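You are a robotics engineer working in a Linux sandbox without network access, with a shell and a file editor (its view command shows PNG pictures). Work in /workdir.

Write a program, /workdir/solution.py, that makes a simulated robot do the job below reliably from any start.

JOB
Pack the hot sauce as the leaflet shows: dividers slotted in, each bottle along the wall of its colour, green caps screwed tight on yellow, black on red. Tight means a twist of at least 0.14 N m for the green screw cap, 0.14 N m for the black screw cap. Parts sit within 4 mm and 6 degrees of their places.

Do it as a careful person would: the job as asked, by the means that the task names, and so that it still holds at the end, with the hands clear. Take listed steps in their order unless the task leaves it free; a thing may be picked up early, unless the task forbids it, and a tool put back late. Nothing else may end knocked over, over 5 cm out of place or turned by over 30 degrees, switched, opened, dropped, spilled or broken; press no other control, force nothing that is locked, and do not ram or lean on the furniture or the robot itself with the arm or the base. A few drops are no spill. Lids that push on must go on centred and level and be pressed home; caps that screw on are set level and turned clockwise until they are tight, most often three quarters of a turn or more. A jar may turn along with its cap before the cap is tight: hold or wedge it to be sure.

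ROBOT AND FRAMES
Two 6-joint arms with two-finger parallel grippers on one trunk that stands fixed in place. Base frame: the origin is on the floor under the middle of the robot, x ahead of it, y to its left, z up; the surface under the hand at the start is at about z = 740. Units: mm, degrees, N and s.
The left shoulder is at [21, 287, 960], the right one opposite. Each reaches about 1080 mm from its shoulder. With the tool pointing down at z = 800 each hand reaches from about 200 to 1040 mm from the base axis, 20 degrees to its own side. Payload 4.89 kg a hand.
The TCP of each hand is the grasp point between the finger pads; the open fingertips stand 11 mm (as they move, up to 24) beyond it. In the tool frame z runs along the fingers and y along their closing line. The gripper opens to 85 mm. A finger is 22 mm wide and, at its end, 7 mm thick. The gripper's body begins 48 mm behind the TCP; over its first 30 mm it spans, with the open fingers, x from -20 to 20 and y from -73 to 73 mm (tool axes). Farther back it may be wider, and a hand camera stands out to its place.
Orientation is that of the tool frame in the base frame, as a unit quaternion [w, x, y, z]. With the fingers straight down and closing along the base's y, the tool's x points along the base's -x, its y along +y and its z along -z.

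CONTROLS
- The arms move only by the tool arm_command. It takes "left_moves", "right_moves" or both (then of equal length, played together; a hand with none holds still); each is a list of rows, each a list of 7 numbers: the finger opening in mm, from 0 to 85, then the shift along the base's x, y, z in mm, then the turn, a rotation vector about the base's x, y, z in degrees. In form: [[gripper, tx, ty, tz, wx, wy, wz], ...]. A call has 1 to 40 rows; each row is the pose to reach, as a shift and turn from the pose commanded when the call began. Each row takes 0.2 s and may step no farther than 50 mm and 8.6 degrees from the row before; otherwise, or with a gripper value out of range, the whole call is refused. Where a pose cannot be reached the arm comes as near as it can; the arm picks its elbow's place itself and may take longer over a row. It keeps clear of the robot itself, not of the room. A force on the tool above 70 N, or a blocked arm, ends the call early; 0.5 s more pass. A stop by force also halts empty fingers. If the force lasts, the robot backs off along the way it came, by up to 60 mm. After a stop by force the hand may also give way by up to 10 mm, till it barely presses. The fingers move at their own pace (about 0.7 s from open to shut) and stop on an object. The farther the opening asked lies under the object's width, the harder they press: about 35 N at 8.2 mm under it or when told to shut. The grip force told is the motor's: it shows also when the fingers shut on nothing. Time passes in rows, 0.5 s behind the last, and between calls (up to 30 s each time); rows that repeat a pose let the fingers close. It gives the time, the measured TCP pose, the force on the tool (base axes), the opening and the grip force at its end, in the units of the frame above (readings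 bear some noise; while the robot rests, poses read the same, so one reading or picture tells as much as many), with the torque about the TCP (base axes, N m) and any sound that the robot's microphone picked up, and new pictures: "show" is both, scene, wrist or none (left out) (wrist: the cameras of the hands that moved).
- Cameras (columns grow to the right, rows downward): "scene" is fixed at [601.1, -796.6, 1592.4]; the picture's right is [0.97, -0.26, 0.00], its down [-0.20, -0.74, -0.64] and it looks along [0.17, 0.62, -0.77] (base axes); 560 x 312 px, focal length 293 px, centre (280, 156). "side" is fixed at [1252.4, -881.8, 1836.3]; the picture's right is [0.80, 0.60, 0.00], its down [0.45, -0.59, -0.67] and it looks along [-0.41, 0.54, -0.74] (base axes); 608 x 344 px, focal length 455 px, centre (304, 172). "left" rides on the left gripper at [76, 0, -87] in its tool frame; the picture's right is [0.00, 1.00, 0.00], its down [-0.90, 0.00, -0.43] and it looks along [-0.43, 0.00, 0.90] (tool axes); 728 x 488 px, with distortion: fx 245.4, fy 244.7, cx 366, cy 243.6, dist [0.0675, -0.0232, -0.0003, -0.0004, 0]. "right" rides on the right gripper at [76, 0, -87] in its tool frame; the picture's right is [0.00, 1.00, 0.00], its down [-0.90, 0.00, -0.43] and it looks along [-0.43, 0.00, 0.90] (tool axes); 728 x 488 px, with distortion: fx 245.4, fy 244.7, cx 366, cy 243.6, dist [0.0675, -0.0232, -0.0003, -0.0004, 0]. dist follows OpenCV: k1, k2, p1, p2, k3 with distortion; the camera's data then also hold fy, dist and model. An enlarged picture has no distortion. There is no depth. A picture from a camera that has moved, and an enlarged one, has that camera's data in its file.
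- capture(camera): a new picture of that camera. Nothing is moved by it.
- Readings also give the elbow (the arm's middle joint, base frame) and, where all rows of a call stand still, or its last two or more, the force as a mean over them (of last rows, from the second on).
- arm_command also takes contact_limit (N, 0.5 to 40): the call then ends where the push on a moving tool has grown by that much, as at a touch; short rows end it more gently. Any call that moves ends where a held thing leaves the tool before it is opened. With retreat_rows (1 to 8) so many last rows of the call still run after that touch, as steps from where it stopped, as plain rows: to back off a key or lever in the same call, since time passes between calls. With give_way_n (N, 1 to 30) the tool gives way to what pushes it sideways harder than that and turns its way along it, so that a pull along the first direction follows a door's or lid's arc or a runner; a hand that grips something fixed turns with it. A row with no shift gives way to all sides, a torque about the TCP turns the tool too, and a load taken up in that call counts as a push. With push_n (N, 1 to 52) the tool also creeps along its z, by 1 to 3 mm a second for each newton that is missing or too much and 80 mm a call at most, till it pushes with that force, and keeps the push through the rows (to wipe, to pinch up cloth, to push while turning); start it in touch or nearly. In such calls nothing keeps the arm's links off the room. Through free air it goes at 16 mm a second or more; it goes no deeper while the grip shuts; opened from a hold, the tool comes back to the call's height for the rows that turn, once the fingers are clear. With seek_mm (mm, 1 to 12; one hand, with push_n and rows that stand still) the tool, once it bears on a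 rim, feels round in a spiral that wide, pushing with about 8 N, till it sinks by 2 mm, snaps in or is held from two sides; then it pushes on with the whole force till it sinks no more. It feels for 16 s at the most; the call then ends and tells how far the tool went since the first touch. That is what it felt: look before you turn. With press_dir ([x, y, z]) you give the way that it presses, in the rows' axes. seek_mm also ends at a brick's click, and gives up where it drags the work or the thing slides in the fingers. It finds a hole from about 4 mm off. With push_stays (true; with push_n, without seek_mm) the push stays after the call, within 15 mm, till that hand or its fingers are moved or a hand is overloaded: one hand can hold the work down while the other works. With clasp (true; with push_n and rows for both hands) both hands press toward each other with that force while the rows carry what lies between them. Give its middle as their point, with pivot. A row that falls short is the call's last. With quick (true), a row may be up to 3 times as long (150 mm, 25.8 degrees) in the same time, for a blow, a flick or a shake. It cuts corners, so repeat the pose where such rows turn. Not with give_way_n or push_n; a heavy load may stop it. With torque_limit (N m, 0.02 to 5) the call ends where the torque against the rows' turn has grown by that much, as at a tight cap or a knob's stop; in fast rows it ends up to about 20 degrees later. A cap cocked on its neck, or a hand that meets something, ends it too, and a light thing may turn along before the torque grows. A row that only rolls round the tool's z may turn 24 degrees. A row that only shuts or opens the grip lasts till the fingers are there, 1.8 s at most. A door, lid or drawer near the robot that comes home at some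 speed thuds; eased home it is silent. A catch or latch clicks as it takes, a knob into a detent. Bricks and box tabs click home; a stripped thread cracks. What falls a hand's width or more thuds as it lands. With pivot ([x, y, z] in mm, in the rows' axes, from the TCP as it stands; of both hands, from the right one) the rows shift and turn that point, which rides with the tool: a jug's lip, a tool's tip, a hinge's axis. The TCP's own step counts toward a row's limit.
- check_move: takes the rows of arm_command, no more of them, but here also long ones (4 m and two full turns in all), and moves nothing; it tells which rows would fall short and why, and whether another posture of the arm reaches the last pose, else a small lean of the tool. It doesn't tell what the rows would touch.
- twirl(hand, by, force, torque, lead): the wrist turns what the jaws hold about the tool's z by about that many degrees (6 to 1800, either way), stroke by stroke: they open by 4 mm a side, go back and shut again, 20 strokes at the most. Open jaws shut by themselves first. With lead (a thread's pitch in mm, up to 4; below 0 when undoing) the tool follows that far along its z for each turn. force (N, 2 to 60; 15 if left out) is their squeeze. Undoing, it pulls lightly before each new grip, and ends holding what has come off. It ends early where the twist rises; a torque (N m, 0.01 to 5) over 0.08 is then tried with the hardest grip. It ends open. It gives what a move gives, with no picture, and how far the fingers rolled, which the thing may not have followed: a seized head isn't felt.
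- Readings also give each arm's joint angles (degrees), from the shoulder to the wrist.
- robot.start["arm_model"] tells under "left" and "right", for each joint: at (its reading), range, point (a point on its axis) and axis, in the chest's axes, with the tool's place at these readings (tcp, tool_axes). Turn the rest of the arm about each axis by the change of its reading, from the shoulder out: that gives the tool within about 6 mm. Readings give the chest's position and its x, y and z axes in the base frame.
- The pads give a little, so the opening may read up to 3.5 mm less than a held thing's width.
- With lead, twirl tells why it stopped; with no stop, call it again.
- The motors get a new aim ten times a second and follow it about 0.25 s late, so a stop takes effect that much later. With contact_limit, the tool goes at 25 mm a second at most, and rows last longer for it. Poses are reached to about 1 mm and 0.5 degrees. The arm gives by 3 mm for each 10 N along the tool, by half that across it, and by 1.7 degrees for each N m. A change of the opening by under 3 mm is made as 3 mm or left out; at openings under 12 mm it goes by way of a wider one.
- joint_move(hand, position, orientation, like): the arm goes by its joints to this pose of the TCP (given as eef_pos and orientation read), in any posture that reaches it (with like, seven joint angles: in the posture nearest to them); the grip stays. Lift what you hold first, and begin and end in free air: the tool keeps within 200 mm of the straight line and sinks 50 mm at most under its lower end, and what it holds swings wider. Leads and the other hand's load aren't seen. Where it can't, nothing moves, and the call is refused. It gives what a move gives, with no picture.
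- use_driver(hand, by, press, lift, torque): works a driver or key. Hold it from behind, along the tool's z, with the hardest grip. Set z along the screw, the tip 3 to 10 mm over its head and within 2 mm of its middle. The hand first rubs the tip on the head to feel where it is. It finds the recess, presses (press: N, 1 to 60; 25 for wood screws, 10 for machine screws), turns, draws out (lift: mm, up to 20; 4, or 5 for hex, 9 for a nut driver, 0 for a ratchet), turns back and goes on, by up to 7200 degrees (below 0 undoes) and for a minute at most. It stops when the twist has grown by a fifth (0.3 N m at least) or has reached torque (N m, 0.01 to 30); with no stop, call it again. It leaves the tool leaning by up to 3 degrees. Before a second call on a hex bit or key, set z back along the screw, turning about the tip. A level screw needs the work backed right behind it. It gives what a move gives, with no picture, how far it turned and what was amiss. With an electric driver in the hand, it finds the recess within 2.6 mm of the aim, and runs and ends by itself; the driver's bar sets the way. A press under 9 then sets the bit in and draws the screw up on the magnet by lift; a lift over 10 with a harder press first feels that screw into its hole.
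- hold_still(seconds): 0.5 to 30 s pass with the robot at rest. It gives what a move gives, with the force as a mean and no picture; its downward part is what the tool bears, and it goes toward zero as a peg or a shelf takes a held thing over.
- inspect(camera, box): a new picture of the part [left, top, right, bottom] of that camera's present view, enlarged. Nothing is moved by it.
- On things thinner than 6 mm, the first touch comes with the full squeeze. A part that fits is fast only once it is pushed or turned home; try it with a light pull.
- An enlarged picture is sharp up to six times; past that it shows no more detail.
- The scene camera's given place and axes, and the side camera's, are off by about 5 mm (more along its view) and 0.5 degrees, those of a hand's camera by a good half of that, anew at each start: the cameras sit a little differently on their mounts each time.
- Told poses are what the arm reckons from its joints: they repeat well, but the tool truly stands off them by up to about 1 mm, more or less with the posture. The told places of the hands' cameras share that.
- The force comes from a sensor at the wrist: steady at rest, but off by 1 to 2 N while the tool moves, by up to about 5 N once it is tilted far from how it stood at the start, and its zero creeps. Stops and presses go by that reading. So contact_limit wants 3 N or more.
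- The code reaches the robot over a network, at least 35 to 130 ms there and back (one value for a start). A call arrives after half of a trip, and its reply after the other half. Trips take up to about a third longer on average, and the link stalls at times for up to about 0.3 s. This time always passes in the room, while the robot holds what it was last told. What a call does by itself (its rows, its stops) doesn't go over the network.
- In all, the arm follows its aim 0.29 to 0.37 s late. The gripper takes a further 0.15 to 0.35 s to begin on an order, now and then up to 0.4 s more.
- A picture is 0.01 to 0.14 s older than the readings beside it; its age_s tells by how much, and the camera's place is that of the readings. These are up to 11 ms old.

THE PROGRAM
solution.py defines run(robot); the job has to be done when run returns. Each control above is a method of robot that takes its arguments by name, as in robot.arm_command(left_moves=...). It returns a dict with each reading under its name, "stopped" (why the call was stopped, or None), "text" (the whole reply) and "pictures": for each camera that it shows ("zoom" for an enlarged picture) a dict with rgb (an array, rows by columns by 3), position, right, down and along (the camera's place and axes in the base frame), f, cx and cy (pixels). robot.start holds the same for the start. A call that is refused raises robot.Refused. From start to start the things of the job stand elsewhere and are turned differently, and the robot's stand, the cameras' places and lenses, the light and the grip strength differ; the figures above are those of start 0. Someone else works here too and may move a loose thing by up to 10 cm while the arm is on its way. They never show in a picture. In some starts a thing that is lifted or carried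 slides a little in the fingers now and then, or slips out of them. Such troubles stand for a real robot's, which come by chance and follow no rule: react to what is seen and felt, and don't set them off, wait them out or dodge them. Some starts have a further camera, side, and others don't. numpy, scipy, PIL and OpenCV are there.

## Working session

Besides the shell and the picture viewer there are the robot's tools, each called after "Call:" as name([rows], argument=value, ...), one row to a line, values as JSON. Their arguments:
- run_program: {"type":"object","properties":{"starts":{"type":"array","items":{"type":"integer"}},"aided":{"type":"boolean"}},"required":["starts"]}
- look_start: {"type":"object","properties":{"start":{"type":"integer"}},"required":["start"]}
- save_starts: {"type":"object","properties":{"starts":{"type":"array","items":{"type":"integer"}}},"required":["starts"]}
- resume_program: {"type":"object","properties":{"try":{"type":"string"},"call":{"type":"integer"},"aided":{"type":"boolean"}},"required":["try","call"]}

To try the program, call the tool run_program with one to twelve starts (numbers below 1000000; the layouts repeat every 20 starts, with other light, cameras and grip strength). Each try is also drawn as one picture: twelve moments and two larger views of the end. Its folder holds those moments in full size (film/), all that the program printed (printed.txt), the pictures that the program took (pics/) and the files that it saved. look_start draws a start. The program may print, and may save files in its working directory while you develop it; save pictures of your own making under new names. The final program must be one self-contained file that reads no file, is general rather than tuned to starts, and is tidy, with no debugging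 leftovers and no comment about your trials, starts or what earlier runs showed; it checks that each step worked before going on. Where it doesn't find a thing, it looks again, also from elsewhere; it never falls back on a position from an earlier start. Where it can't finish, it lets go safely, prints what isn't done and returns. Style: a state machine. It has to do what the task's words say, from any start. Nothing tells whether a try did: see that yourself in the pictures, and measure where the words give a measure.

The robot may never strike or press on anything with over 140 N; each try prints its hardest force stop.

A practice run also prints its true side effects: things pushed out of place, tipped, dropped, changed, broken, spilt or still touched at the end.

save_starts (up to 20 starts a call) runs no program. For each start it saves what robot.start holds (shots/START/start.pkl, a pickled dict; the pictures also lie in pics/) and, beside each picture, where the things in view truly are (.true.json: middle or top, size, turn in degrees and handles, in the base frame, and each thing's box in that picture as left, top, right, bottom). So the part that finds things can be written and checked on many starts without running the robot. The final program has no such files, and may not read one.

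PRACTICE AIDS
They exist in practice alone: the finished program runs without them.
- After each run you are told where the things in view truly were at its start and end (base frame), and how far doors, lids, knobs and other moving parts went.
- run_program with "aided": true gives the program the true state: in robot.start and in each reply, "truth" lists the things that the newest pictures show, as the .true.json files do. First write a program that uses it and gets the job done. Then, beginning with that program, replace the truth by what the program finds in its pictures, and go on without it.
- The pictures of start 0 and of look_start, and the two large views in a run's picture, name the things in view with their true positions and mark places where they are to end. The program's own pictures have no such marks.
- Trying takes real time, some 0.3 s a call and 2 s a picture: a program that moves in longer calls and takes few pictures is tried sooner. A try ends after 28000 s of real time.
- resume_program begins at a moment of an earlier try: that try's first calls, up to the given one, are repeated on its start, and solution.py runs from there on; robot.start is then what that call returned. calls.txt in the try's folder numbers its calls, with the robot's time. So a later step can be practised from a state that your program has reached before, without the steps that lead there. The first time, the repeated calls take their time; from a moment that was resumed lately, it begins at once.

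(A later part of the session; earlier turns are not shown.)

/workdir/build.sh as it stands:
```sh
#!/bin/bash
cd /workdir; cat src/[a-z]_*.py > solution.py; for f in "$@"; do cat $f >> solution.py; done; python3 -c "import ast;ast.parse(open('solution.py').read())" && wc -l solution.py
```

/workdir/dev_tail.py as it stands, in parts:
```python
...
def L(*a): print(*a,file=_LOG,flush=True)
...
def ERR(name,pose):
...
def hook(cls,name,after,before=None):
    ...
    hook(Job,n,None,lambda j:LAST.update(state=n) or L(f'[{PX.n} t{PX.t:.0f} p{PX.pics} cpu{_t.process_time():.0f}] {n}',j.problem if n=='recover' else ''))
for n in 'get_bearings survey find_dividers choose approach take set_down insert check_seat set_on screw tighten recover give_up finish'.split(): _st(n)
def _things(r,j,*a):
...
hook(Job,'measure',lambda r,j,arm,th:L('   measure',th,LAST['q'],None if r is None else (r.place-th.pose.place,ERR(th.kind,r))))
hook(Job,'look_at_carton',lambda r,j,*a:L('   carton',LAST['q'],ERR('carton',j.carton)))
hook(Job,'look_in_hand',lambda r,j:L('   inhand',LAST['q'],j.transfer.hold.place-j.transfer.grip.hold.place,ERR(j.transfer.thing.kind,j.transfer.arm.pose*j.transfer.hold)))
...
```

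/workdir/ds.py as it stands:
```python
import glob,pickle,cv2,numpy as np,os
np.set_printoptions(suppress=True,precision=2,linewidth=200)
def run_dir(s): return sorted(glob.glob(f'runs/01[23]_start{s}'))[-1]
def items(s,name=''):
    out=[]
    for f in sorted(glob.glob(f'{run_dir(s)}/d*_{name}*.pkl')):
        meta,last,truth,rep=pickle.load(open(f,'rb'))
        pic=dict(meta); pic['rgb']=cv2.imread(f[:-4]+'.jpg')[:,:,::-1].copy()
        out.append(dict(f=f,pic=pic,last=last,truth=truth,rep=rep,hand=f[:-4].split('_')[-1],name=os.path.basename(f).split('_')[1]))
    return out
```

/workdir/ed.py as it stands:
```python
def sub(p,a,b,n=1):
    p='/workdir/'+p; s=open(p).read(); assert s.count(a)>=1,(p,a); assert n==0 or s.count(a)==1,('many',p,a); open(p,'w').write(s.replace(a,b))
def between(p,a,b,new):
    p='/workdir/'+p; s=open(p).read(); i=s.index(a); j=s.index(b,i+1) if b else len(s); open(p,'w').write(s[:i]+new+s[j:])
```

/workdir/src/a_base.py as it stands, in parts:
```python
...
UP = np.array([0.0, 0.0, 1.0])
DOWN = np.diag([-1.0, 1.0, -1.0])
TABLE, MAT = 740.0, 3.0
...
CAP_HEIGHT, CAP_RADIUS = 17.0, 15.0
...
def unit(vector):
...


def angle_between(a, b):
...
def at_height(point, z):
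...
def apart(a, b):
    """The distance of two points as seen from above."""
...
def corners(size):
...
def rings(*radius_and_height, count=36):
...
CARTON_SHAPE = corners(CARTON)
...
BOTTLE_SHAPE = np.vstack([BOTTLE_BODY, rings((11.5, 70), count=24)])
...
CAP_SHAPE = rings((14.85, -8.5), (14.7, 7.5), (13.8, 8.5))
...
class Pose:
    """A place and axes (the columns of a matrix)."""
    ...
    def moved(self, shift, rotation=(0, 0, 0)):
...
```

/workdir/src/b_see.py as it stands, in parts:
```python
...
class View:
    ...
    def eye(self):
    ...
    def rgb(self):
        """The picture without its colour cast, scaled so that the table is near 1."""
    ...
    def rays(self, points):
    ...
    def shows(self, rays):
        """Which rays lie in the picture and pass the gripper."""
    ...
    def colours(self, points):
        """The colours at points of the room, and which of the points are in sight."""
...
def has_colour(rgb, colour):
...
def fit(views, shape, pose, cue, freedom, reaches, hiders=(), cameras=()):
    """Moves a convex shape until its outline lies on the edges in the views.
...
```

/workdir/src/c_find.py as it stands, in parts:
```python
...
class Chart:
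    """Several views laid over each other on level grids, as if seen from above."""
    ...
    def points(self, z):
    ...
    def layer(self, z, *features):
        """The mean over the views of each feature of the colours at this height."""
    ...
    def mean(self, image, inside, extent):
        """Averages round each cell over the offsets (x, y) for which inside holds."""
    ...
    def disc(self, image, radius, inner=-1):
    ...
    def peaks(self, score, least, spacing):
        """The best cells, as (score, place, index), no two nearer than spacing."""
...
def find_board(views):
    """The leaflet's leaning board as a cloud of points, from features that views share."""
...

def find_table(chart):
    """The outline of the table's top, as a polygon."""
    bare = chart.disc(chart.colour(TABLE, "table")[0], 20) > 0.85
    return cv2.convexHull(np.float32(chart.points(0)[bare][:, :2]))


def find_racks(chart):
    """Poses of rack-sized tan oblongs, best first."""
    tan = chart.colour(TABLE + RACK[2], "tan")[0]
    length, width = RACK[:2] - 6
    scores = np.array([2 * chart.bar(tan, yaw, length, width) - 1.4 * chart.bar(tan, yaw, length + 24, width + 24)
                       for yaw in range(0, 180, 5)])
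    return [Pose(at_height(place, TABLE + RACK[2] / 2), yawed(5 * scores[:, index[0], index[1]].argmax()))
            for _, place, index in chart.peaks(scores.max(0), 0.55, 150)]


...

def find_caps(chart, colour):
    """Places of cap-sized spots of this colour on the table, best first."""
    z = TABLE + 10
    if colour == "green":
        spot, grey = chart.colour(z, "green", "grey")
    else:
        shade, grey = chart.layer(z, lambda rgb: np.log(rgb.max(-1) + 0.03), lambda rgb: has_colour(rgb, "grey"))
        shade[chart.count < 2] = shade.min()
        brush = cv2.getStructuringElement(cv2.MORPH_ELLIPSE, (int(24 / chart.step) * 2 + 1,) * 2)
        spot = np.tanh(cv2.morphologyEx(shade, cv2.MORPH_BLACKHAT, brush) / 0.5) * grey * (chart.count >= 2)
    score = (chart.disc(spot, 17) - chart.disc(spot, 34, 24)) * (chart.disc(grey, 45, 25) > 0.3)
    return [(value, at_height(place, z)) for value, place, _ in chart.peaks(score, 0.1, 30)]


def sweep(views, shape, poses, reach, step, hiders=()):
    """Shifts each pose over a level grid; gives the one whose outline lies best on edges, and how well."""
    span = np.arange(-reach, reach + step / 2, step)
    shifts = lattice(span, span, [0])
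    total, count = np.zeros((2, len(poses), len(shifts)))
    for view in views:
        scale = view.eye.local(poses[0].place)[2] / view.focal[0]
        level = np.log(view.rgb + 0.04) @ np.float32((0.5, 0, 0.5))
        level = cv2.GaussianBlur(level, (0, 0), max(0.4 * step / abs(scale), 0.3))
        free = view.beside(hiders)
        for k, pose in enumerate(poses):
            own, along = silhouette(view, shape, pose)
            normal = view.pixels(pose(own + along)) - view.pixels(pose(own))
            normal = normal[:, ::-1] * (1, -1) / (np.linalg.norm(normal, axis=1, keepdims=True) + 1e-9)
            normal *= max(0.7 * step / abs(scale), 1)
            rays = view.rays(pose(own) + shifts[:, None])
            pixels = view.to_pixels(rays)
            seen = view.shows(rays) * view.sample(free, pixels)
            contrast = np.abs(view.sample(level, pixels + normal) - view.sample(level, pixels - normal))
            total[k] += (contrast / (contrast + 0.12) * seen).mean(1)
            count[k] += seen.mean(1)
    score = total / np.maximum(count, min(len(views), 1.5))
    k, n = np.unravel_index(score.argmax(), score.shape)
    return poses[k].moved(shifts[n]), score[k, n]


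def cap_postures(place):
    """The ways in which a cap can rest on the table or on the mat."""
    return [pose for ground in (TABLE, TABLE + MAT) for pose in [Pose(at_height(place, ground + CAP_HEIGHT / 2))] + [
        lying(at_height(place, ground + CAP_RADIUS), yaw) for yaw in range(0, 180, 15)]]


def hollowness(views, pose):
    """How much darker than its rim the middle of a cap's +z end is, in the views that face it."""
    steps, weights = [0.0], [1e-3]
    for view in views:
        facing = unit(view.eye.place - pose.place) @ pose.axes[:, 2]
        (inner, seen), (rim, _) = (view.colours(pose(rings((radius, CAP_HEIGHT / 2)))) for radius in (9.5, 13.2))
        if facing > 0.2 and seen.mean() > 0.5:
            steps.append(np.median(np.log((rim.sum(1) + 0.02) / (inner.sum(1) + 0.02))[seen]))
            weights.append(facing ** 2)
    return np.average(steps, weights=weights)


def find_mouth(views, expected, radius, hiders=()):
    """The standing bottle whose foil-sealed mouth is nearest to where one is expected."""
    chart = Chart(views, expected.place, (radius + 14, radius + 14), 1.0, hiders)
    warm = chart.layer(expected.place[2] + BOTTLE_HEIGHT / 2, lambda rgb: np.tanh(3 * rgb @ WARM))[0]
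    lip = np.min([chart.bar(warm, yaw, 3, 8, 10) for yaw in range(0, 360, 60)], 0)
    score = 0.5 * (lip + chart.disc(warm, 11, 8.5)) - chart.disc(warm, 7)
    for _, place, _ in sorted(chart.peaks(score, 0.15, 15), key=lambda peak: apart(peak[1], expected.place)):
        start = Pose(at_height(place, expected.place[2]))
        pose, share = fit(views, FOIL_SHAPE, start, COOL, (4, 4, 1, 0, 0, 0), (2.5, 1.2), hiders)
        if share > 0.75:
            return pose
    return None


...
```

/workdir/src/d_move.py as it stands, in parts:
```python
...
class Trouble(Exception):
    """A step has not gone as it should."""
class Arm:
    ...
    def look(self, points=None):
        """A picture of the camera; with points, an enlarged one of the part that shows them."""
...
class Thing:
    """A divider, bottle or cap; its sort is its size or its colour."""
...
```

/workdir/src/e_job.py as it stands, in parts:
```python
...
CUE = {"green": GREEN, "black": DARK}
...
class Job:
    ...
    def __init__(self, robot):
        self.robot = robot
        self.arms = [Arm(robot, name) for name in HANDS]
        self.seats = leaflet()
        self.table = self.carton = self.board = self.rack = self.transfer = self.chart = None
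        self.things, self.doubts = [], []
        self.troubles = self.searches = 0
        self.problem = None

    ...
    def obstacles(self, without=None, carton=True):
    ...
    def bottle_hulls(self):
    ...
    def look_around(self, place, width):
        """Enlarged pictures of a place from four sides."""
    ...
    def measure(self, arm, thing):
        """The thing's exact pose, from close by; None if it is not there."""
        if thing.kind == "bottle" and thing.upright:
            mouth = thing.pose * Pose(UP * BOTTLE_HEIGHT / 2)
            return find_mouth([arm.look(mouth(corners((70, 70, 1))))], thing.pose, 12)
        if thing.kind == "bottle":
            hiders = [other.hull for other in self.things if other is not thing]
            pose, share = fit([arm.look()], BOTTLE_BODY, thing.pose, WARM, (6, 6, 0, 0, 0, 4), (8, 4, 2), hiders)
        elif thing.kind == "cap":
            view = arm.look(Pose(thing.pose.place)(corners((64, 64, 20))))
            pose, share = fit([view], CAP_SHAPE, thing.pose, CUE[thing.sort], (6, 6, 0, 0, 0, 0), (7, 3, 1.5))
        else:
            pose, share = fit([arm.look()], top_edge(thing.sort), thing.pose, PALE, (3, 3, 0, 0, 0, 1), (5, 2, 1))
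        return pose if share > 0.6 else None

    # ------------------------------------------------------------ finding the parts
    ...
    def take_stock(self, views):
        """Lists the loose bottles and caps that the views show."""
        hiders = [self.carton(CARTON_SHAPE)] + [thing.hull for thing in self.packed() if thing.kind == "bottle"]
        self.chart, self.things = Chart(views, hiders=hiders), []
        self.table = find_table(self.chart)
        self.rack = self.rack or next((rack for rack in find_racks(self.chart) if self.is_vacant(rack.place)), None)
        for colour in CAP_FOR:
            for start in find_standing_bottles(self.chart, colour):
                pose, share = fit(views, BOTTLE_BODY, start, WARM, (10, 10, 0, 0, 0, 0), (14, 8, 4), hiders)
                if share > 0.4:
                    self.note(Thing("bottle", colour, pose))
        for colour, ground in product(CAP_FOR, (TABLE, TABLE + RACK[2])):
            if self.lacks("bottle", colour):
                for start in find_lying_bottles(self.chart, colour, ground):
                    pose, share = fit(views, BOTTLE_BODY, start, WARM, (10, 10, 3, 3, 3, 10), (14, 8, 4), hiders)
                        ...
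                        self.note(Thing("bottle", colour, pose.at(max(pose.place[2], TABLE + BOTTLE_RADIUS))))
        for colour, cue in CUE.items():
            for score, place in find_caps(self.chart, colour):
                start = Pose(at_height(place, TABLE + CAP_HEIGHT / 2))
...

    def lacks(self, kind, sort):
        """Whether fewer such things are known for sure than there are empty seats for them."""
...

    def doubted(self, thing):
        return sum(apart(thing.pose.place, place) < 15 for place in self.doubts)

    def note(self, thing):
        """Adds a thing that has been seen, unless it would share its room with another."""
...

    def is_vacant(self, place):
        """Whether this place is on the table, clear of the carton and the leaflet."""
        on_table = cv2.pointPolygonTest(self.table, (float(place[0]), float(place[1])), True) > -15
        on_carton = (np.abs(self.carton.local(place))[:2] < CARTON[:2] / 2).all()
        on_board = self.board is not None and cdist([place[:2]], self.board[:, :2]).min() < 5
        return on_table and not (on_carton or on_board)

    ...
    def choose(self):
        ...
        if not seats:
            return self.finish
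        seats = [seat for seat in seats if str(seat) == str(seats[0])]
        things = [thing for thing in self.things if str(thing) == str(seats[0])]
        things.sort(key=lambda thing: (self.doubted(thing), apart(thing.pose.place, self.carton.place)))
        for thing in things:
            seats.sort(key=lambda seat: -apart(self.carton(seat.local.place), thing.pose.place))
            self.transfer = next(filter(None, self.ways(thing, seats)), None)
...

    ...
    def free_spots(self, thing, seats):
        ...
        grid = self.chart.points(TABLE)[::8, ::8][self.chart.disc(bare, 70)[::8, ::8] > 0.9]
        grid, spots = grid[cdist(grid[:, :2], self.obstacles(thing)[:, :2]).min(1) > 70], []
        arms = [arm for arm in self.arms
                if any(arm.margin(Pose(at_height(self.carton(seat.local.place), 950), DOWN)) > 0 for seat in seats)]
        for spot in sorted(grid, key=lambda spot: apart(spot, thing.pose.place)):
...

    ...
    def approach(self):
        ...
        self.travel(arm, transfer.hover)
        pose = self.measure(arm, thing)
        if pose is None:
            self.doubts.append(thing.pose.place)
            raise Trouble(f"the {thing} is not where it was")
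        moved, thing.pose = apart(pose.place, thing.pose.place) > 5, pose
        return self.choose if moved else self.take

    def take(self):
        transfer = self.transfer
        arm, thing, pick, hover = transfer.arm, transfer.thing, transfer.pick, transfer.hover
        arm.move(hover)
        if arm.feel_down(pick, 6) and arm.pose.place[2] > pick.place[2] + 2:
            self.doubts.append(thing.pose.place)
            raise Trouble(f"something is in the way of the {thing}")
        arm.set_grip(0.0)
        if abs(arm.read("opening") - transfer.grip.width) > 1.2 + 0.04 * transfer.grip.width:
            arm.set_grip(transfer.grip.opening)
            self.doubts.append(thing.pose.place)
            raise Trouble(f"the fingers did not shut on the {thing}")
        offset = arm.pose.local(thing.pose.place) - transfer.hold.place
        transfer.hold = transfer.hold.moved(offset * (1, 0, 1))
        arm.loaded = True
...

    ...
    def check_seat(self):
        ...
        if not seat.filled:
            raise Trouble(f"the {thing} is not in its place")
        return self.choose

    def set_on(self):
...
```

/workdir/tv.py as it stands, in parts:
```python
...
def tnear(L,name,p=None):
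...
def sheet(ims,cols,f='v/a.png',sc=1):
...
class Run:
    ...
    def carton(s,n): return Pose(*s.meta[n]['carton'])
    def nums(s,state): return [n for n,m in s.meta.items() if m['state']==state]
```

View /workdir/v/a.png

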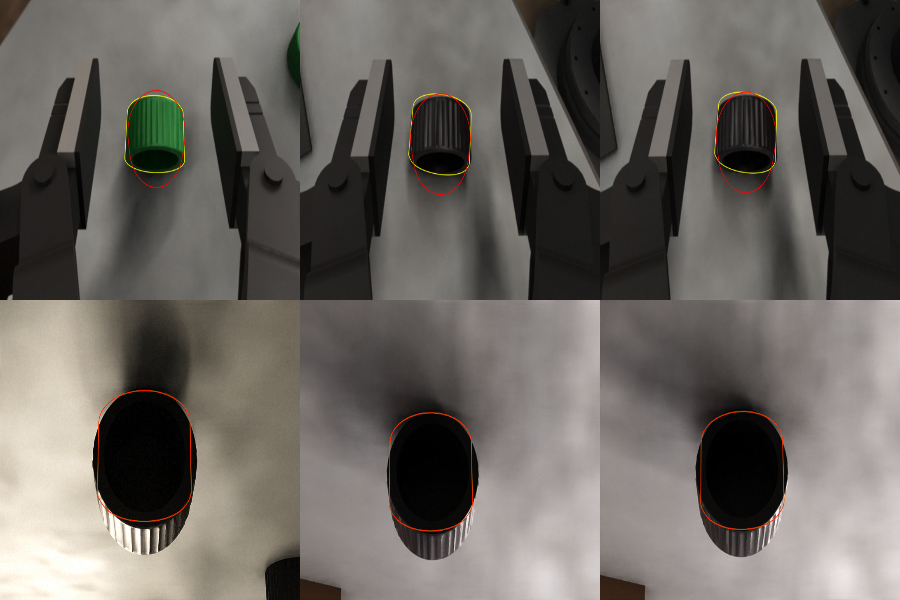

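```bash
cd /workdir && cat > e1.py <<'E'
from ed import *
C='src/c_find.py'; J='src/e_job.py'
between(C,'def find_caps(','def sweep(','''def find_spots(chart, colour, table):
    """Cap-sized spots of this colour within the table's outline, as (strength, place)."""
    z = TABLE + 10
    if colour == "green":
        spot, grey = chart.colour(z, "green", "grey")
    else:
        shade, grey = chart.layer(z, lambda rgb: np.log(rgb.max(-1) + 0.03), lambda rgb: has_colour(rgb, "grey"))
        shade[chart.count < 2] = shade.min()
        brush = cv2.getStructuringElement(cv2.MORPH_ELLIPSE, (int(24 / chart.step) * 2 + 1,) * 2)
        spot = np.tanh(cv2.morphologyEx(shade, cv2.MORPH_BLACKHAT, brush) / 0.5) * grey * (chart.count >= 2)
    score = (chart.disc(spot, 17) - chart.disc(spot, 34, 24)) * (chart.disc(grey, 45, 25) > 0.3)
    inside = np.zeros(score.shape, np.uint8)
    cv2.fillConvexPoly(inside, np.int32((table[:, 0] - (chart.xs[0], chart.ys[0]))[:, ::-1] / chart.step), 1)
    return [(value, at_height(place, z)) for value, place, _ in chart.peaks(score * inside, 0.12, 30)]


''')
between(C,'def hollowness(','def find_mouth(','''def find_caps(chart, colour, table, hiders):
    """Places of what has the colour and the outline of a cap, best first."""
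    found = []
    for strength, place in find_spots(chart, colour, table):
        views = [view for view in chart.views if view.shows(view.rays(place))]
        pose, score = sweep(views, CAP_SHAPE, cap_postures(place, 30), 8, 2, hiders)
        if score > 0.5 and strength + score > 0.85:
            found.append((strength + score, pose.place))
    return [place for _, place in sorted(found, key=itemgetter(0), reverse=True)]


def find_cap(views, postures, reach, hiders=()):
    """The exact pose of a cap that rests about as in one of the postures; None if there is none."""
    pose, score = sweep(views, CAP_SHAPE, postures, reach, 2, hiders)
    turns = [pose.moved(0, UP * angle) for angle in (0, -4, 4, -8, 8)]
    return sweep(views, CAP_SHAPE, turns, 2.1, 0.7, hiders)[0] if score > 0.55 else None


def hollowness(views, pose):
    """How much darker than its rim the middle of a cap's +z end is; middling if no view faces it."""
    steps, weights = [0.35], [1e-3]
    for view in views:
        facing = unit(view.eye.place - pose.place) @ pose.axes[:, 2]
        (inner, seen), (rim, _) = (view.colours(pose(rings((radius, CAP_HEIGHT / 2)))) for radius in (9.5, 13.2))
        if facing > 0.2 and seen.mean() > 0.5:
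            steps.append(np.median(np.log((rim.sum(1) + 0.02) / (inner.sum(1) + 0.02))[seen]))
            weights.append(facing ** 2)
    return np.average(steps, weights=weights)


def closed_end_first(views, pose):
    """The cap's pose, turned over if need be so that its +z end is the closed one."""
    return min(pose, pose * Pose((0, 0, 0), DOWN), key=lambda option: hollowness(views, option))


''')
sub(C,'def cap_postures(place):','def cap_postures(place, step):')
sub(C,'for yaw in range(0, 180, 15)]]','for yaw in range(0, 180, step)]]')
between(J,'        for colour, cue in CUE.items():\n            for score','    def lacks(','''        hiders += self.bottle_hulls() + ([] if self.board is None else [self.board])
        chart = Chart(views, hiders=hiders)
        for colour in CUE:
            for place in find_caps(chart, colour, self.table, hiders):
                if self.lacks("cap", colour):
                    self.note(Thing("cap", colour, Pose(at_height(place, TABLE + CAP_HEIGHT / 2))))

''')
between(J,'        elif thing.kind == "cap":\n            view = arm.look(Pose(thing','        else:\n            pose, share = fit([arm.look()], top_edge','''        elif thing.kind == "cap":
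            view = arm.look(thing.pose.place + corners((64, 64, 20)))
            if 45 < thing.pose.tilt < 135:
                return find_cap([view], [thing.pose.moved(0, UP * angle) for angle in (0, -12, 12)], 10)
            pose, share = fit([view], CAP_SHAPE, thing.pose, CUE[thing.sort], (6, 6, 0, 0, 0, 0), (7, 3, 1.5))
            pose = closed_end_first([view], pose)
''')
between(J,'        pose = self.measure(arm, thing)\n        if pose is None:\n            self.doubts','    def take(self)','''        pose = self.measure(arm, thing)
        if pose is None and thing.kind == "cap":
            return self.examine
        if pose is None:
            raise self.doubt(thing, "is not where it was")
        same = apart(pose.place, thing.pose.place) < 5 and angle_between(pose.axes[:, 2], thing.pose.axes[:, 2]) < 15
        thing.pose = pose
        return self.take if same else self.choose

    def examine(self):
        """Looks at a cap from all sides, to tell how it rests and which end is open."""
        cap = self.transfer.thing
        views = self.look_around(cap.pose.place, 80)
        hiders = [self.carton(CARTON_SHAPE)] + self.bottle_hulls()
        pose = find_cap(views, cap_postures(cap.pose.place, 15), 18, hiders)
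        if pose is None:
            raise self.doubt(cap, "is not where it was")
        cap.pose = closed_end_first(views, pose)
        return self.choose

''')
sub(J,'''            self.doubts.append(thing.pose.place)
            raise Trouble(f"something is in the way of the {thing}")''','''            raise self.doubt(thing, "cannot be reached for something in the way")''')
sub(J,'''            self.doubts.append(thing.pose.place)
            raise Trouble(f"the fingers did not shut on the {thing}")''','''            raise self.doubt(thing, "does not feel right between the fingers")''')
sub(J,'''    def doubted(self, thing):''','''    def doubt(self, thing, why):
        """Notes that a thing was not as it had seemed, and gives the trouble to raise."""
        self.doubts.append(thing.pose.place)
        return Trouble(f"the {thing} {why}")

    def doubted(self, thing):''')
sub(J,'''        seats = [seat for seat in seats if str(seat) == str(seats[0])]
''','''        seats = [seat for seat in seats if str(seat) == str(seats[0])]
        self.attempts += 1
        if self.attempts % 8 == 0:
            raise self.doubt(self.transfer.thing, "is getting no nearer to its place")
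''')
sub(J,'self.troubles = self.searches = 0','self.troubles = self.searches = self.attempts = 0')
sub(J,'''            raise Trouble(f"the {thing} is not in its place")
''','''            raise Trouble(f"the {thing} is not in its place")
        self.attempts = 0
''')
sub('dev_tail.py','approach take set_down','approach examine take set_down')
sub('dev_tail.py',"hook(Job,'look_at_carton'","hook(Job,'examine',lambda r,j:L('   examined',j.transfer.thing.pose.place,round(j.transfer.thing.pose.tilt),ERR('cap',j.transfer.thing.pose)))\nhook(Job,'look_at_carton'")
E
python3 e1.py && cat > t27.py <<'E'
from tv import *
for name in sys.argv[1:]:
    R=Run(name); ns=R.nums('survey')[-8:] or R.nums('get_bearings')[:8]; V=[R.view(n) for n in ns]; C=R.carton(R.nums('find_dividers')[0] if ns[0]<10 else ns[0])
    T=list({tuple(t['centre']):t for n in ns for t in R.meta[n]['truth']}.values())
    B=find_board([R.view(n) for n in R.nums('get_bearings')[:8]])
    hid=[C(CARTON_SHAPE)]+[Pose(t['centre'])(BOTTLE_SHAPE) for t in T if 'bottle' in t['name'] and t['tilt']<10]
    tab=find_table(Chart(V,hiders=hid[:1])); hid.append(B); ch=Chart(V,hiders=hid); t0=time.time(); o=[]
    for col in('black','green'):
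        o.append(f"| {col[0]}{sum(col in t['name'] and t['centre'][2]<800 for t in T)}")
        for sc,p in find_spots(ch,col,tab):
            t=tnear(T,col,at_height(p,750)); d=apart(p,t['centre']); q,sh=sweep([v for v in V if v.shows(v.rays(p))],CAP_SHAPE,cap_postures(p,30),8,2,hid)
            if d<25: o.append(f"[{100*sc:.0f}/{100*sh:.0f}"+(f" d{apart(q.place,t['centre']):.0f}" if apart(q.place,t['centre'])>4.5 else '')+']')
            elif sh>0.45 and sh+sc>0.7: o.append(f"{100*sc:.0f}/{100*sh:.0f}@{p[0]:.0f},{p[1]:.0f}")
    print(name[2:],' '.join(o[:14]),'%.0fs'%(time.time()-t0))
E
ls runs | tr '\n' ' ' | tail -c 900; python3 t27.py 024_start0 024_start14 024_start19 023_start5 023_start13 023_start18 022_start11 022_start12 022_start15 022_start16 022_start17
```

```text
002_start6 003_start6 004_start6 005_start6 006_start6 007_start6 008_start6 009_start6 010_start6 011_start6 012_start0 012_start1 012_start2 012_start3 013_start10 013_start11 013_start4 013_start5 013_start6 013_start7 013_start8 013_start9 014_start0 015_start0 016_start1 016_start2 016_start3 016_start7 017_start7 018_start1 019_start7 020_start1 021_start11 021_start5 021_start7 021_start8 022_start11 022_start12 022_start13 022_start14 022_start15 022_start16 022_start17 022_start18 022_start19 023_start13 023_start18 023_start5 024_start0 024_start14 024_start19 4_start0 | b3 [92/85] [81/85] 60/49@1030,-750 59/47@938,-750 53/48@1098,-750 46/48@1068,-750 39/54@1128,-750 [36/64] 30/47@668,248 26/48@645,70 | g3 [91/80] [84/83] 3s
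4_start14 | b3 [90/87] [81/84] 61/50@1000,748 [43/57] 35/55@1030,748 34/69@642,-485 33/53@1075,560 27/56@1065,602 26/52@568,222 | g3 [91/80] [82/83] [72/80] 3s
4_start19 | b3 [89/82] [86/83] [44/56] 43/54@458,682 34/51@1075,505 28/49@510,188 27/50@1080,475 27/50@1068,538 26/56@860,310 25/54@452,-685 23/47@1095,448 | g3 [91/74] 3s
3_start5 | b0 35/53@1075,405 31/48@665,95 26/48@638,200 26/52@1062,452 25/54@1082,375 23/47@1095,348 | g1 [72/66] 3s
3_start13 | b3 [91/84] [90/85] [83/82] 36/54@1128,450 31/53@1128,420 31/51@570,305 28/58@1075,585 27/47@570,-190 | g3 [94/78] [93/81] [92/79] 3s
3_start18 | b1 [87/81] 42/53@930,-700 38/48@835,-700 36/50@1025,510 30/48@708,-695 28/50@1030,480 28/50@1020,540 28/50@1042,452 24/48@400,685 | g3 [95/75] [94/81] [91/78] 3s
2_start11 | b0 36/50@635,255 28/54@740,158 25/54@740,200 22/54@740,230 19/52@750,108 | g3 [92/76] [89/77] [81/79] 4s
2_start12 | b3 [85/86] [85/84] [85/84] 64/50@970,748 43/46@860,748 39/46@940,748 39/58@1020,595 39/57@1028,555 33/47@1000,748 | g3 [96/81] [94/84] [90/80] 3s
2_start15 | b3 [90/84] [88/84] [85/82] 64/49@955,748 55/55@985,748 34/59@422,-640 34/53@1028,552 32/51@1022,582 | g3 [95/80] [94/81] [90/75] 3s
2_start16 | b3 [88/83] [86/81] [73/77] 62/51@462,-750 60/45@860,-750 59/45@720,-750 56/47@925,-750 37/51@980,458 | g3 [92/72] [90/72] [87/73] 3s
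2_start17 | b3 [91/85] [87/84] [82/85] 40/53@498,-452 39/55@522,-388 25/54@1128,470 24/58@1128,500 22/49@490,-482 | g3 [94/81] [93/82] [92/79] 3s
```

```bash
cd /workdir && cat > t31.py <<'E'
from tv import *
ims=[]
for name in sys.argv[1:]:
    R=Run(name); ns=R.nums('get_bearings')[:8]; V=[R.view(n) for n in ns]
    ch=Chart(V,half=(520,900),step=4); tab=find_table(ch)
    im=np.uint8(np.clip(ch.layer(TABLE,*[lambda rgb,k=k:rgb[...,k] for k in (2,1,0)]).transpose(1,2,0)*150,0,255)).copy()
    cv2.polylines(im,[np.int32((tab[:,0]-(ch.xs[0],ch.ys[0]))[:,::-1]/4)],True,(0,255,255)); ims.append(im[::-1,::-1])
sheet(ims,3)
E
python3 t31.py 024_start0 024_start14 024_start19 023_start5 023_start13 023_start18 022_start11 022_start12 022_start16; grep -n -i "table" shots/0/pics/000_scene.true.json | head -3
```

```text
(no output)
```

View /workdir/v/a.png

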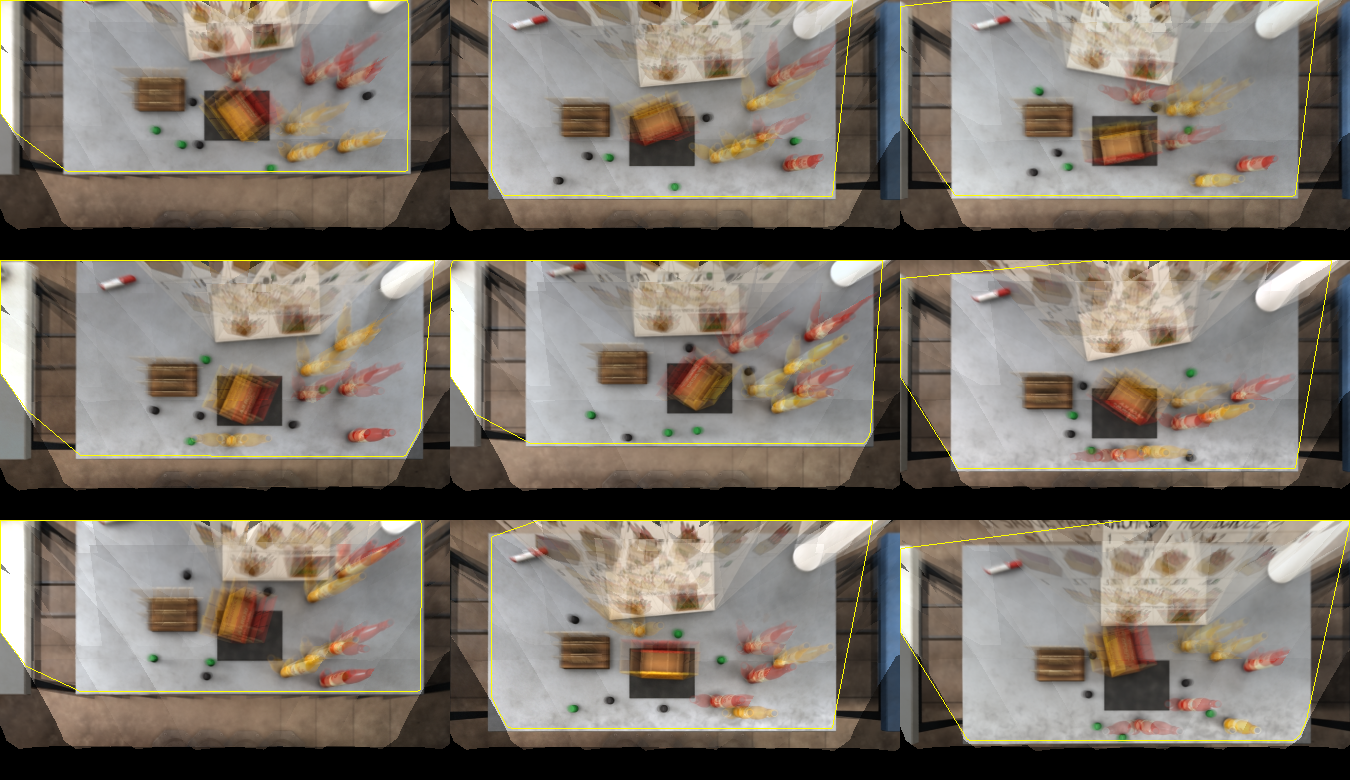

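```bash
cd /workdir && cat > e1.py <<'E'
from ed import *
C='src/c_find.py'; J='src/e_job.py'
between(C,'def find_table(','def find_racks(','''def find_table(chart):
    """The outline of the table's top: the grey patches that reach in front of the robot."""
    patches, _ = ndimage.label(chart.disc(chart.colour(TABLE, "table")[0], 20) > 0.85)
    ahead = patches[:, np.abs(chart.ys) < 450]
    return cv2.convexHull(np.float32(chart.points(0)[np.isin(patches, ahead[ahead > 0])][:, :2]))


''')
between(C,'def find_caps(','def find_cap(','''def find_caps(chart, colour, table, hiders, carton):
    """Places of what has the colour and the outline of a cap, best first.

    Less is asked near the carton, as a cap shows only faintly on the dark mat there.
    """
    found = []
    for strength, place in find_spots(chart, colour, table):
        views = [view for view in chart.views if view.shows(view.rays(place))]
        pose, score = sweep(views, CAP_SHAPE, cap_postures(place, 30), 8, 2, hiders)
        rank = strength + score + 0.25 * (apart(place, carton.place) < 260)
        if score > 0.5 and rank > 1.05:
            found.append((rank, pose.place))
    return [place for _, place in sorted(found, key=itemgetter(0), reverse=True)]


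''')
sub(J,'find_caps(chart, colour, self.table, hiders)','find_caps(chart, colour, self.table, hiders, self.carton)')
sub(J,'''        grid, spots = grid[cdist(grid[:, :2], self.obstacles(thing)[:, :2]).min(1) > 70], []
''','''        grid, spots = grid[cdist(grid[:, :2], self.obstacles(thing)[:, :2]).min(1) > 70], []
        grid = [spot for spot in grid if self.inset(spot) > 70]
''')
sub(J,'''        on_table = cv2.pointPolygonTest(self.table, (float(place[0]), float(place[1])), True) > -15
''','')
sub(J,'return on_table and not (on_carton or on_board)','return self.inset(place) > -15 and not (on_carton or on_board)')
sub(J,'''    def is_vacant(self, place):''','''    def inset(self, place):
        """How far a place lies within the table's edge."""
        return cv2.pointPolygonTest(self.table, (float(place[0]), float(place[1])), True)

    def is_vacant(self, place):''')
sub('t27.py',"elif sh>0.45 and sh+sc>0.7:","elif sh>0.5 and sh+sc+0.25*(apart(p,C.place)<260)>1.0:")
E
python3 e1.py; python3 t27.py 024_start0 024_start14 024_start19 023_start5 023_start13 023_start18 022_start11 022_start12 022_start15 022_start16 022_start17; ./build.sh dev_tail.py
```

```text
4_start0 | b3 [92/85] [81/85] [36/64] | g3 [91/80] [84/83] [67/79] 3s
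4_start14 | b3 [90/87] [81/84] 61/50@1000,748 [43/57] 34/69@642,-485 26/52@568,222 | g3 [91/80] [82/83] [72/80] 3s
4_start19 | b3 [89/82] [86/83] [44/56] | g3 [91/74] [69/77] [67/78] 3s
3_start5 | b0 | g1 [72/66] 3s
3_start13 | b3 [91/84] [90/85] [83/82] | g3 [94/78] [93/81] [92/79] 3s
3_start18 | b1 [87/81] | g3 [95/75] [94/81] [91/78] 3s
2_start11 | b0 28/54@740,158 25/54@740,200 | g3 [92/76] [89/77] [81/79] 4s
2_start12 | b3 [85/86] [85/84] [85/84] | g3 [96/81] [94/84] [90/80] 3s
2_start15 | b3 [90/84] [88/84] [85/82] 55/55@985,748 | g3 [95/80] [94/81] [90/75] 3s
2_start16 | b3 [88/83] [86/81] [73/77] 62/51@462,-750 | g3 [92/72] [90/72] [87/73] 3s
2_start17 | b3 [91/85] [87/84] [82/85] | g3 [94/81] [93/82] [92/79] 3s
1555 solution.py
```

Call:
run_program(starts=[6,8,10,11,13,17], aided=true)

```text
start 6: the program ran to its end; ended at 760 s after 400 calls; force stops 0; side effects: none; picture: runs/025_start6/film.png
truly, at the start (base frame, mm): sauce carton middle [594.0, 19.0, 777.0], turned 106.0 degrees; long divider middle [707.0, 250.0, 776.0], turned -90.0 degrees; short divider middle [665.0, 250.0, 776.0], turned -90.0 degrees; short divider middle [623.0, 250.0, 776.0], turned -90.0 degrees; yellow sauce bottle middle [436.0, -175.0, 810.0], turned -45.0 degrees; yellow sauce bottle middle [525.0, -406.0, 810.0], turned 22.0 degrees; yellow sauce bottle middle [737.0, -7.0, 810.0], turned -106.0 degrees; red sauce bottle middle [746.0, -432.0, 810.0], turned -36.0 degrees; red sauce bottle middle [729.0, -241.0, 810.0], turned 32.0 degrees; red sauce bottle middle [535.0, -249.0, 810.0], turned 85.0 degrees; green screw cap middle [403.0, 262.0, 748.0], turned 74.0 degrees; green screw cap middle [443.0, -340.0, 748.0], turned -49.0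 degrees; green screw cap middle [554.0, 236.0, 748.0], turned -141.0 degrees; black screw cap middle [417.0, -5.0, 748.0], turned -127.0 degrees; black screw cap middle [397.0, -60.0, 748.0], turned -96.0 degrees; black screw cap middle [466.0, 343.0, 748.0], turned -4.0 degrees
truly, at the end (base frame, mm): sauce carton middle [596.0, 16.0, 777.0], turned 105.0 degrees; long divider middle [597.0, 16.0, 779.0], turned -75.0 degrees; short divider middle [590.0, 40.0, 779.0], turned 15.0 degrees; short divider middle [604.0, -9.0, 779.0], turned 15.0 degrees; yellow sauce bottle middle [622.0, 22.0, 817.0], turned -39.0 degrees; yellow sauce bottle middle [635.0, -25.0, 817.0], turned 41.0 degrees; yellow sauce bottle middle [610.0, 71.0, 817.0], turned -106.0 degrees; red sauce bottle middle [583.0, -39.0, 817.0], turned -20.0 degrees; red sauce bottle middle [572.0, 8.0, 817.0], turned 42.0 degrees; red sauce bottle middle [560.0, 58.0, 817.0], turned 86.0 degrees; green screw cap middle [622.0, 22.0, 882.0], turned 31.0 degrees; green screw cap middle [610.0, 71.0, 882.0], turned -30.0 degrees; green screw cap middle [635.0, -25.0, 882.0], turned 161.0 degrees; black screw cap middle [583.0, -39.0, 882.0], turned -172.0 degrees; black screw cap middle [560.0, 58.0, 882.0], turned -135.0 degrees; black screw cap middle [572.0, 8.0, 882.0], turned -74.0 degrees
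Trouble: the part slipped out of the fingers
The hot sauce is packed.

start 8: the program ran to its end; ended at 737 s after 374 calls; force stops 0; side effects: none; picture: runs/025_start8/film.png
truly, at the start (base frame, mm): sauce carton middle [687.0, -175.0, 777.0], turned -40.0 degrees; long divider middle [807.0, 250.0, 776.0], turned -90.0 degrees; short divider middle [765.0, 250.0, 776.0], turned -90.0 degrees; short divider middle [723.0, 250.0, 776.0], turned -90.0 degrees; yellow sauce bottle middle [515.0, -422.0, 810.0], turned -16.0 degrees; yellow sauce bottle middle [778.0, -405.0, 810.0], turned -180.0 degrees; yellow sauce bottle middle [770.0, -511.0, 810.0], turned 27.0 degrees; red sauce bottle middle [522.0, -292.0, 810.0], turned 69.0 degrees; red sauce bottle middle [536.0, -8.0, 810.0], turned 152.0 degrees; red sauce bottle middle [970.0, -451.0, 810.0], turned 152.0 degrees; green screw cap middle [656.0, 175.0, 748.0], turned -107.0 degrees; green screw cap middle [737.0, -347.0, 748.0], turned -79.0 degrees; green screw cap middle [576.0, 117.0, 748.0], turned 127.0 degrees; black screw cap middle [510.0, 215.0, 748.0], turned -125.0 degrees; black screw cap middle [523.0, -91.0, 748.0], turned -5.0 degrees; black screw cap middle [632.0, 116.0, 748.0], turned 93.0 degrees
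truly, at the end (base frame, mm): sauce carton middle [688.0, -171.0, 777.0], turned -41.0 degrees; long divider middle [688.0, -171.0, 779.0], turned -40.0 degrees; short divider middle [669.0, -154.0, 779.0], turned 49.0 degrees; short divider middle [708.0, -187.0, 779.0], turned 49.0 degrees; yellow sauce bottle middle [710.0, -222.0, 817.0], turned -23.0 degrees; yellow sauce bottle middle [634.0, -157.0, 817.0], turned -165.0 degrees; yellow sauce bottle middle [669.0, -190.0, 817.0], turned 28.0 degrees; red sauce bottle middle [742.0, -184.0, 817.0], turned 51.0 degrees; red sauce bottle middle [704.0, -151.0, 817.0], turned 109.0 degrees; red sauce bottle middle [666.0, -120.0, 817.0], turned 174.0 degrees; green screw cap middle [669.0, -190.0, 882.0], turned -158.0 degrees; green screw cap middle [634.0, -157.0, 882.0], turned -68.0 degrees; green screw cap middle [710.0, -222.0, 882.0], turned 70.0 degrees; black screw cap middle [666.0, -120.0, 882.0], turned -168.0 degrees; black screw cap middle [742.0, -184.0, 882.0], turned -47.0 degrees; black screw cap middle [704.0, -151.0, 882.0], turned 45.0 degrees
The hot sauce is packed.

start 10: the program ran to its end; ended at 813 s after 403 calls; force stops 0; side effects: none; picture: runs/025_start10/film.png
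truly, at the start (base frame, mm): sauce carton middle [642.0, 134.0, 777.0], turned -130.0 degrees; long divider middle [707.0, 350.0, 776.0], turned -90.0 degrees; short divider middle [665.0, 350.0, 776.0], turned -90.0 degrees; short divider middle [623.0, 350.0, 776.0], turned -90.0 degrees; yellow sauce bottle middle [441.0, 48.0, 810.0], turned -143.0 degrees; yellow sauce bottle middle [622.0, -174.0, 810.0], turned 143.0 degrees; yellow sauce bottle middle [546.0, -111.0, 810.0], turned 74.0 degrees; red sauce bottle middle [497.0, -267.0, 810.0], turned 154.0 degrees; red sauce bottle middle [713.0, -393.0, 810.0], turned 3.0 degrees; red sauce bottle middle [625.0, -303.0, 810.0], turned -173.0 degrees; green screw cap middle [472.0, 269.0, 748.0], turned 39.0 degrees; green screw cap middle [395.0, -141.0, 748.0], turned -51.0 degrees; green screw cap middle [530.0, 300.0, 748.0], turned 109.0 degrees; black screw cap middle [438.0, 370.0, 748.0], turned -59.0 degrees; black screw cap middle [455.0, -128.0, 748.0], turned -43.0 degrees; black screw cap middle [817.0, 272.0, 748.0], turned 76.0 degrees
truly, at the end (base frame, mm): sauce carton middle [648.0, 138.0, 777.0], turned -132.0 degrees; long divider middle [648.0, 138.0, 779.0], turned -132.0 degrees; short divider middle [665.0, 157.0, 779.0], turned 138.0 degrees; short divider middle [631.0, 119.0, 779.0], turned 138.0 degrees; yellow sauce bottle middle [663.0, 191.0, 817.0], turned -135.0 degrees; yellow sauce bottle middle [595.0, 119.0, 817.0], turned 141.0 degrees; yellow sauce bottle middle [628.0, 155.0, 817.0], turned 72.0 degrees; red sauce bottle middle [701.0, 158.0, 817.0], turned 179.0 degrees; red sauce bottle middle [633.0, 85.0, 817.0], turned 13.0 degrees; red sauce bottle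 middle [667.0, 123.0, 817.0], turned -161.0 degrees; green screw cap middle [663.0, 191.0, 882.0], turned 18.0 degrees; green screw cap middle [628.0, 155.0, 882.0], turned -64.0 degrees; green screw cap middle [595.0, 119.0, 882.0], turned 65.0 degrees; black screw cap middle [667.0, 123.0, 882.0], turned -126.0 degrees; black screw cap middle [701.0, 158.0, 882.0], turned -47.0 degrees; black screw cap middle [633.0, 85.0, 882.0], turned 56.0 degrees
Trouble: the part slipped out of the fingers
The hot sauce is packed.

start 11: the program ran to its end; ended at 809 s after 411 calls; force stops 0; side effects: none; picture: runs/025_start11/film.png
truly, at the start (base frame, mm): sauce carton middle [799.0, -50.0, 777.0], turned 164.0 degrees; long divider middle [857.0, 200.0, 776.0], turned -90.0 degrees; short divider middle [815.0, 200.0, 776.0], turned -90.0 degrees; short divider middle [773.0, 200.0, 776.0], turned -90.0 degrees; yellow sauce bottle middle [638.0, -339.0, 810.0], turned 137.0 degrees; yellow sauce bottle middle [586.0, -243.0, 810.0], turned 34.0 degrees; yellow sauce bottle middle [886.0, -351.0, 810.0], turned -113.0 degrees; red sauce bottle middle [982.0, -459.0, 810.0], turned 179.0 degrees; red sauce bottle middle [685.0, -437.0, 810.0], turned 167.0 degrees; red sauce bottle middle [548.0, -403.0, 810.0], turned 127.0 degrees; green screw cap middle [627.0, 55.0, 748.0], turned -88.0 degrees; green screw cap middle [571.0, -477.0, 748.0], turned 112.0 degrees; green screw cap middle [643.0, 282.0, 748.0], turned -108.0 degrees; black screw cap middle [572.0, 71.0, 748.0], turned -91.0 degrees; black screw cap middle [907.0, -170.0, 748.0], turned 174.0 degrees; black screw cap middle [973.0, 150.0, 748.0], turned 160.0 degrees
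truly, at the end (base frame, mm): sauce carton middle [802.0, -51.0, 777.0], turned 164.0 degrees; long divider middle [802.0, -52.0, 779.0], turned -16.0 degrees; short divider middle [826.0, -59.0, 779.0], turned -106.0 degrees; short divider middle [778.0, -44.0, 779.0], turned -106.0 degrees; yellow sauce bottle middle [810.0, -26.0, 817.0], turned 133.0 degrees; yellow sauce bottle middle [857.0, -40.0, 817.0], turned 14.0 degrees; yellow sauce bottle middle [762.0, -14.0, 817.0], turned -127.0 degrees; red sauce bottle middle [747.0, -64.0, 817.0], turned 157.0 degrees; red sauce bottle middle [843.0, -89.0, 817.0], turned 176.0 degrees; red sauce bottle middle [796.0, -77.0, 817.0], turned 141.0 degrees; green screw cap middle [857.0, -40.0, 882.0], turned -144.0 degrees; green screw cap middle [762.0, -14.0, 882.0], turned 113.0 degrees; green screw cap middle [810.0, -26.0, 882.0], turned -158.0 degrees; black screw cap middle [843.0, -89.0, 882.0], turned -135.0 degrees; black screw cap middle [747.0, -64.0, 882.0], turned 151.0 degrees; black screw cap middle [796.0, -77.0, 882.0], turned 120.0 degrees
Trouble: no green cap is within reach
The hot sauce is packed.

start 13: the program ran to its end; ended at 889 s after 461 calls; force stops 0; side effects: none; picture: runs/025_start13/film.png
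truly, at the start (base frame, mm): sauce carton middle [696.0, -88.0, 777.0], turned -35.0 degrees; long divider middle [807.0, 200.0, 776.0], turned -90.0 degrees; short divider middle [765.0, 200.0, 776.0], turned -90.0 degrees; short divider middle [723.0, 200.0, 776.0], turned -90.0 degrees; yellow sauce bottle middle [604.0, -408.0, 810.0], turned 105.0 degrees; yellow sauce bottle middle [760.0, -457.0, 810.0], turned -114.0 degrees; yellow sauce bottle middle [676.0, -310.0, 810.0], turned 106.0 degrees; red sauce bottle middle [890.0, -537.0, 810.0], turned -98.0 degrees; red sauce bottle middle [676.0, -492.0, 810.0], turned -82.0 degrees; red sauce bottle middle [842.0, -237.0, 810.0], turned 122.0 degrees; green screw cap middle [507.0, 24.0, 748.0], turned 81.0 degrees; green screw cap middle [515.0, -90.0, 748.0], turned 118.0 degrees; green screw cap middle [576.0, 330.0, 748.0], turned -177.0 degrees; black screw cap middle [843.0, -58.0, 748.0], turned -157.0 degrees; black screw cap middle [751.0, -293.0, 748.0], turned 90.0 degrees; black screw cap middle [488.0, 185.0, 748.0], turned -108.0 degrees
truly, at the end (base frame, mm): sauce carton middle [696.0, -86.0, 777.0], turned -36.0 degrees; long divider middle [696.0, -86.0, 779.0], turned -36.0 degrees; short divider middle [675.0, -71.0, 779.0], turned 54.0 degrees; short divider middle [716.0, -101.0, 779.0], turned 54.0 degrees; yellow sauce bottle middle [680.0, -105.0, 817.0], turned 99.0 degrees; yellow sauce bottle middle [721.0, -135.0, 817.0], turned -112.0 degrees; yellow sauce bottle middle [641.0, -76.0, 817.0], turned 98.0 degrees; red sauce bottle middle [750.0, -96.0, 817.0], turned -91.0 degrees; red sauce bottle middle [709.0, -65.0, 817.0], turned -79.0 degrees; red sauce bottle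 middle [671.0, -36.0, 817.0], turned 132.0 degrees; green screw cap middle [680.0, -105.0, 882.0], turned 28.0 degrees; green screw cap middle [721.0, -135.0, 882.0], turned 85.0 degrees; green screw cap middle [641.0, -76.0, 882.0], turned 147.0 degrees; black screw cap middle [671.0, -36.0, 882.0], turned -40.0 degrees; black screw cap middle [709.0, -65.0, 882.0], turned 51.0 degrees; black screw cap middle [750.0, -96.0, 882.0], turned -155.0 degrees
Trouble: the green cap is not where it was
Trouble: the part slipped out of the fingers
The hot sauce is packed.

start 17: the program ran to its end; ended at 881 s after 436 calls; force stops 0; side effects: none; picture: runs/025_start17/film.png
truly, at the start (base frame, mm): sauce carton middle [731.0, -30.0, 777.0], turned 116.0 degrees; long divider middle [807.0, 250.0, 776.0], turned -90.0 degrees; short divider middle [765.0, 250.0, 776.0], turned -90.0 degrees; short divider middle [723.0, 250.0, 776.0], turned -90.0 degrees; yellow sauce bottle middle [720.0, -238.0, 810.0], turned 60.0 degrees; yellow sauce bottle middle [510.0, -531.0, 810.0], turned 60.0 degrees; yellow sauce bottle middle [507.0, -29.0, 810.0], turned -100.0 degrees; red sauce bottle middle [662.0, -309.0, 810.0], turned 175.0 degrees; red sauce bottle middle [526.0, -302.0, 810.0], turned -108.0 degrees; red sauce bottle middle [602.0, -445.0, 810.0], turned 174.0 degrees; green screw cap middle [577.0, 154.0, 748.0], turned -1.0 degrees; green screw cap middle [552.0, -205.0, 748.0], turned -140.0 degrees; green screw cap middle [596.0, 250.0, 748.0], turned -3.0 degrees; black screw cap middle [525.0, 356.0, 748.0], turned -16.0 degrees; black screw cap middle [875.0, -488.0, 748.0], turned -108.0 degrees; black screw cap middle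 [510.0, 145.0, 748.0], turned 5.0 degrees
truly, at the end (base frame, mm): sauce carton middle [732.0, -30.0, 777.0], turned 115.0 degrees; long divider middle [732.0, -31.0, 779.0], turned -65.0 degrees; short divider middle [722.0, -8.0, 779.0], turned 25.0 degrees; short divider middle [743.0, -54.0, 779.0], turned 25.0 degrees; yellow sauce bottle middle [735.0, 25.0, 817.0], turned 71.0 degrees; yellow sauce bottle middle [757.0, -21.0, 817.0], turned 105.0 degrees; yellow sauce bottle middle [777.0, -64.0, 817.0], turned -145.0 degrees; red sauce bottle middle [689.0, 4.0, 817.0], turned -175.0 degrees; red sauce bottle middle [710.0, -42.0, 817.0], turned -106.0 degrees; red sauce bottle middle [730.0, -87.0, 817.0], turned 177.0 degrees; green screw cap middle [777.0, -64.0, 882.0], turned -50.0 degrees; green screw cap middle [735.0, 25.0, 882.0], turned -151.0 degrees; green screw cap middle [757.0, -21.0, 882.0], turned -46.0 degrees; black screw cap middle [710.0, -42.0, 882.0], turned -87.0 degrees; black screw cap middle [689.0, 4.0, 882.0], turned -95.0 degrees; black screw cap middle [730.0, -87.0, 882.0], turned -47.0 degrees
Trouble: the part slipped out of the fingers
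Trouble: the part slipped out of the fingers
The hot sauce is packed.
```

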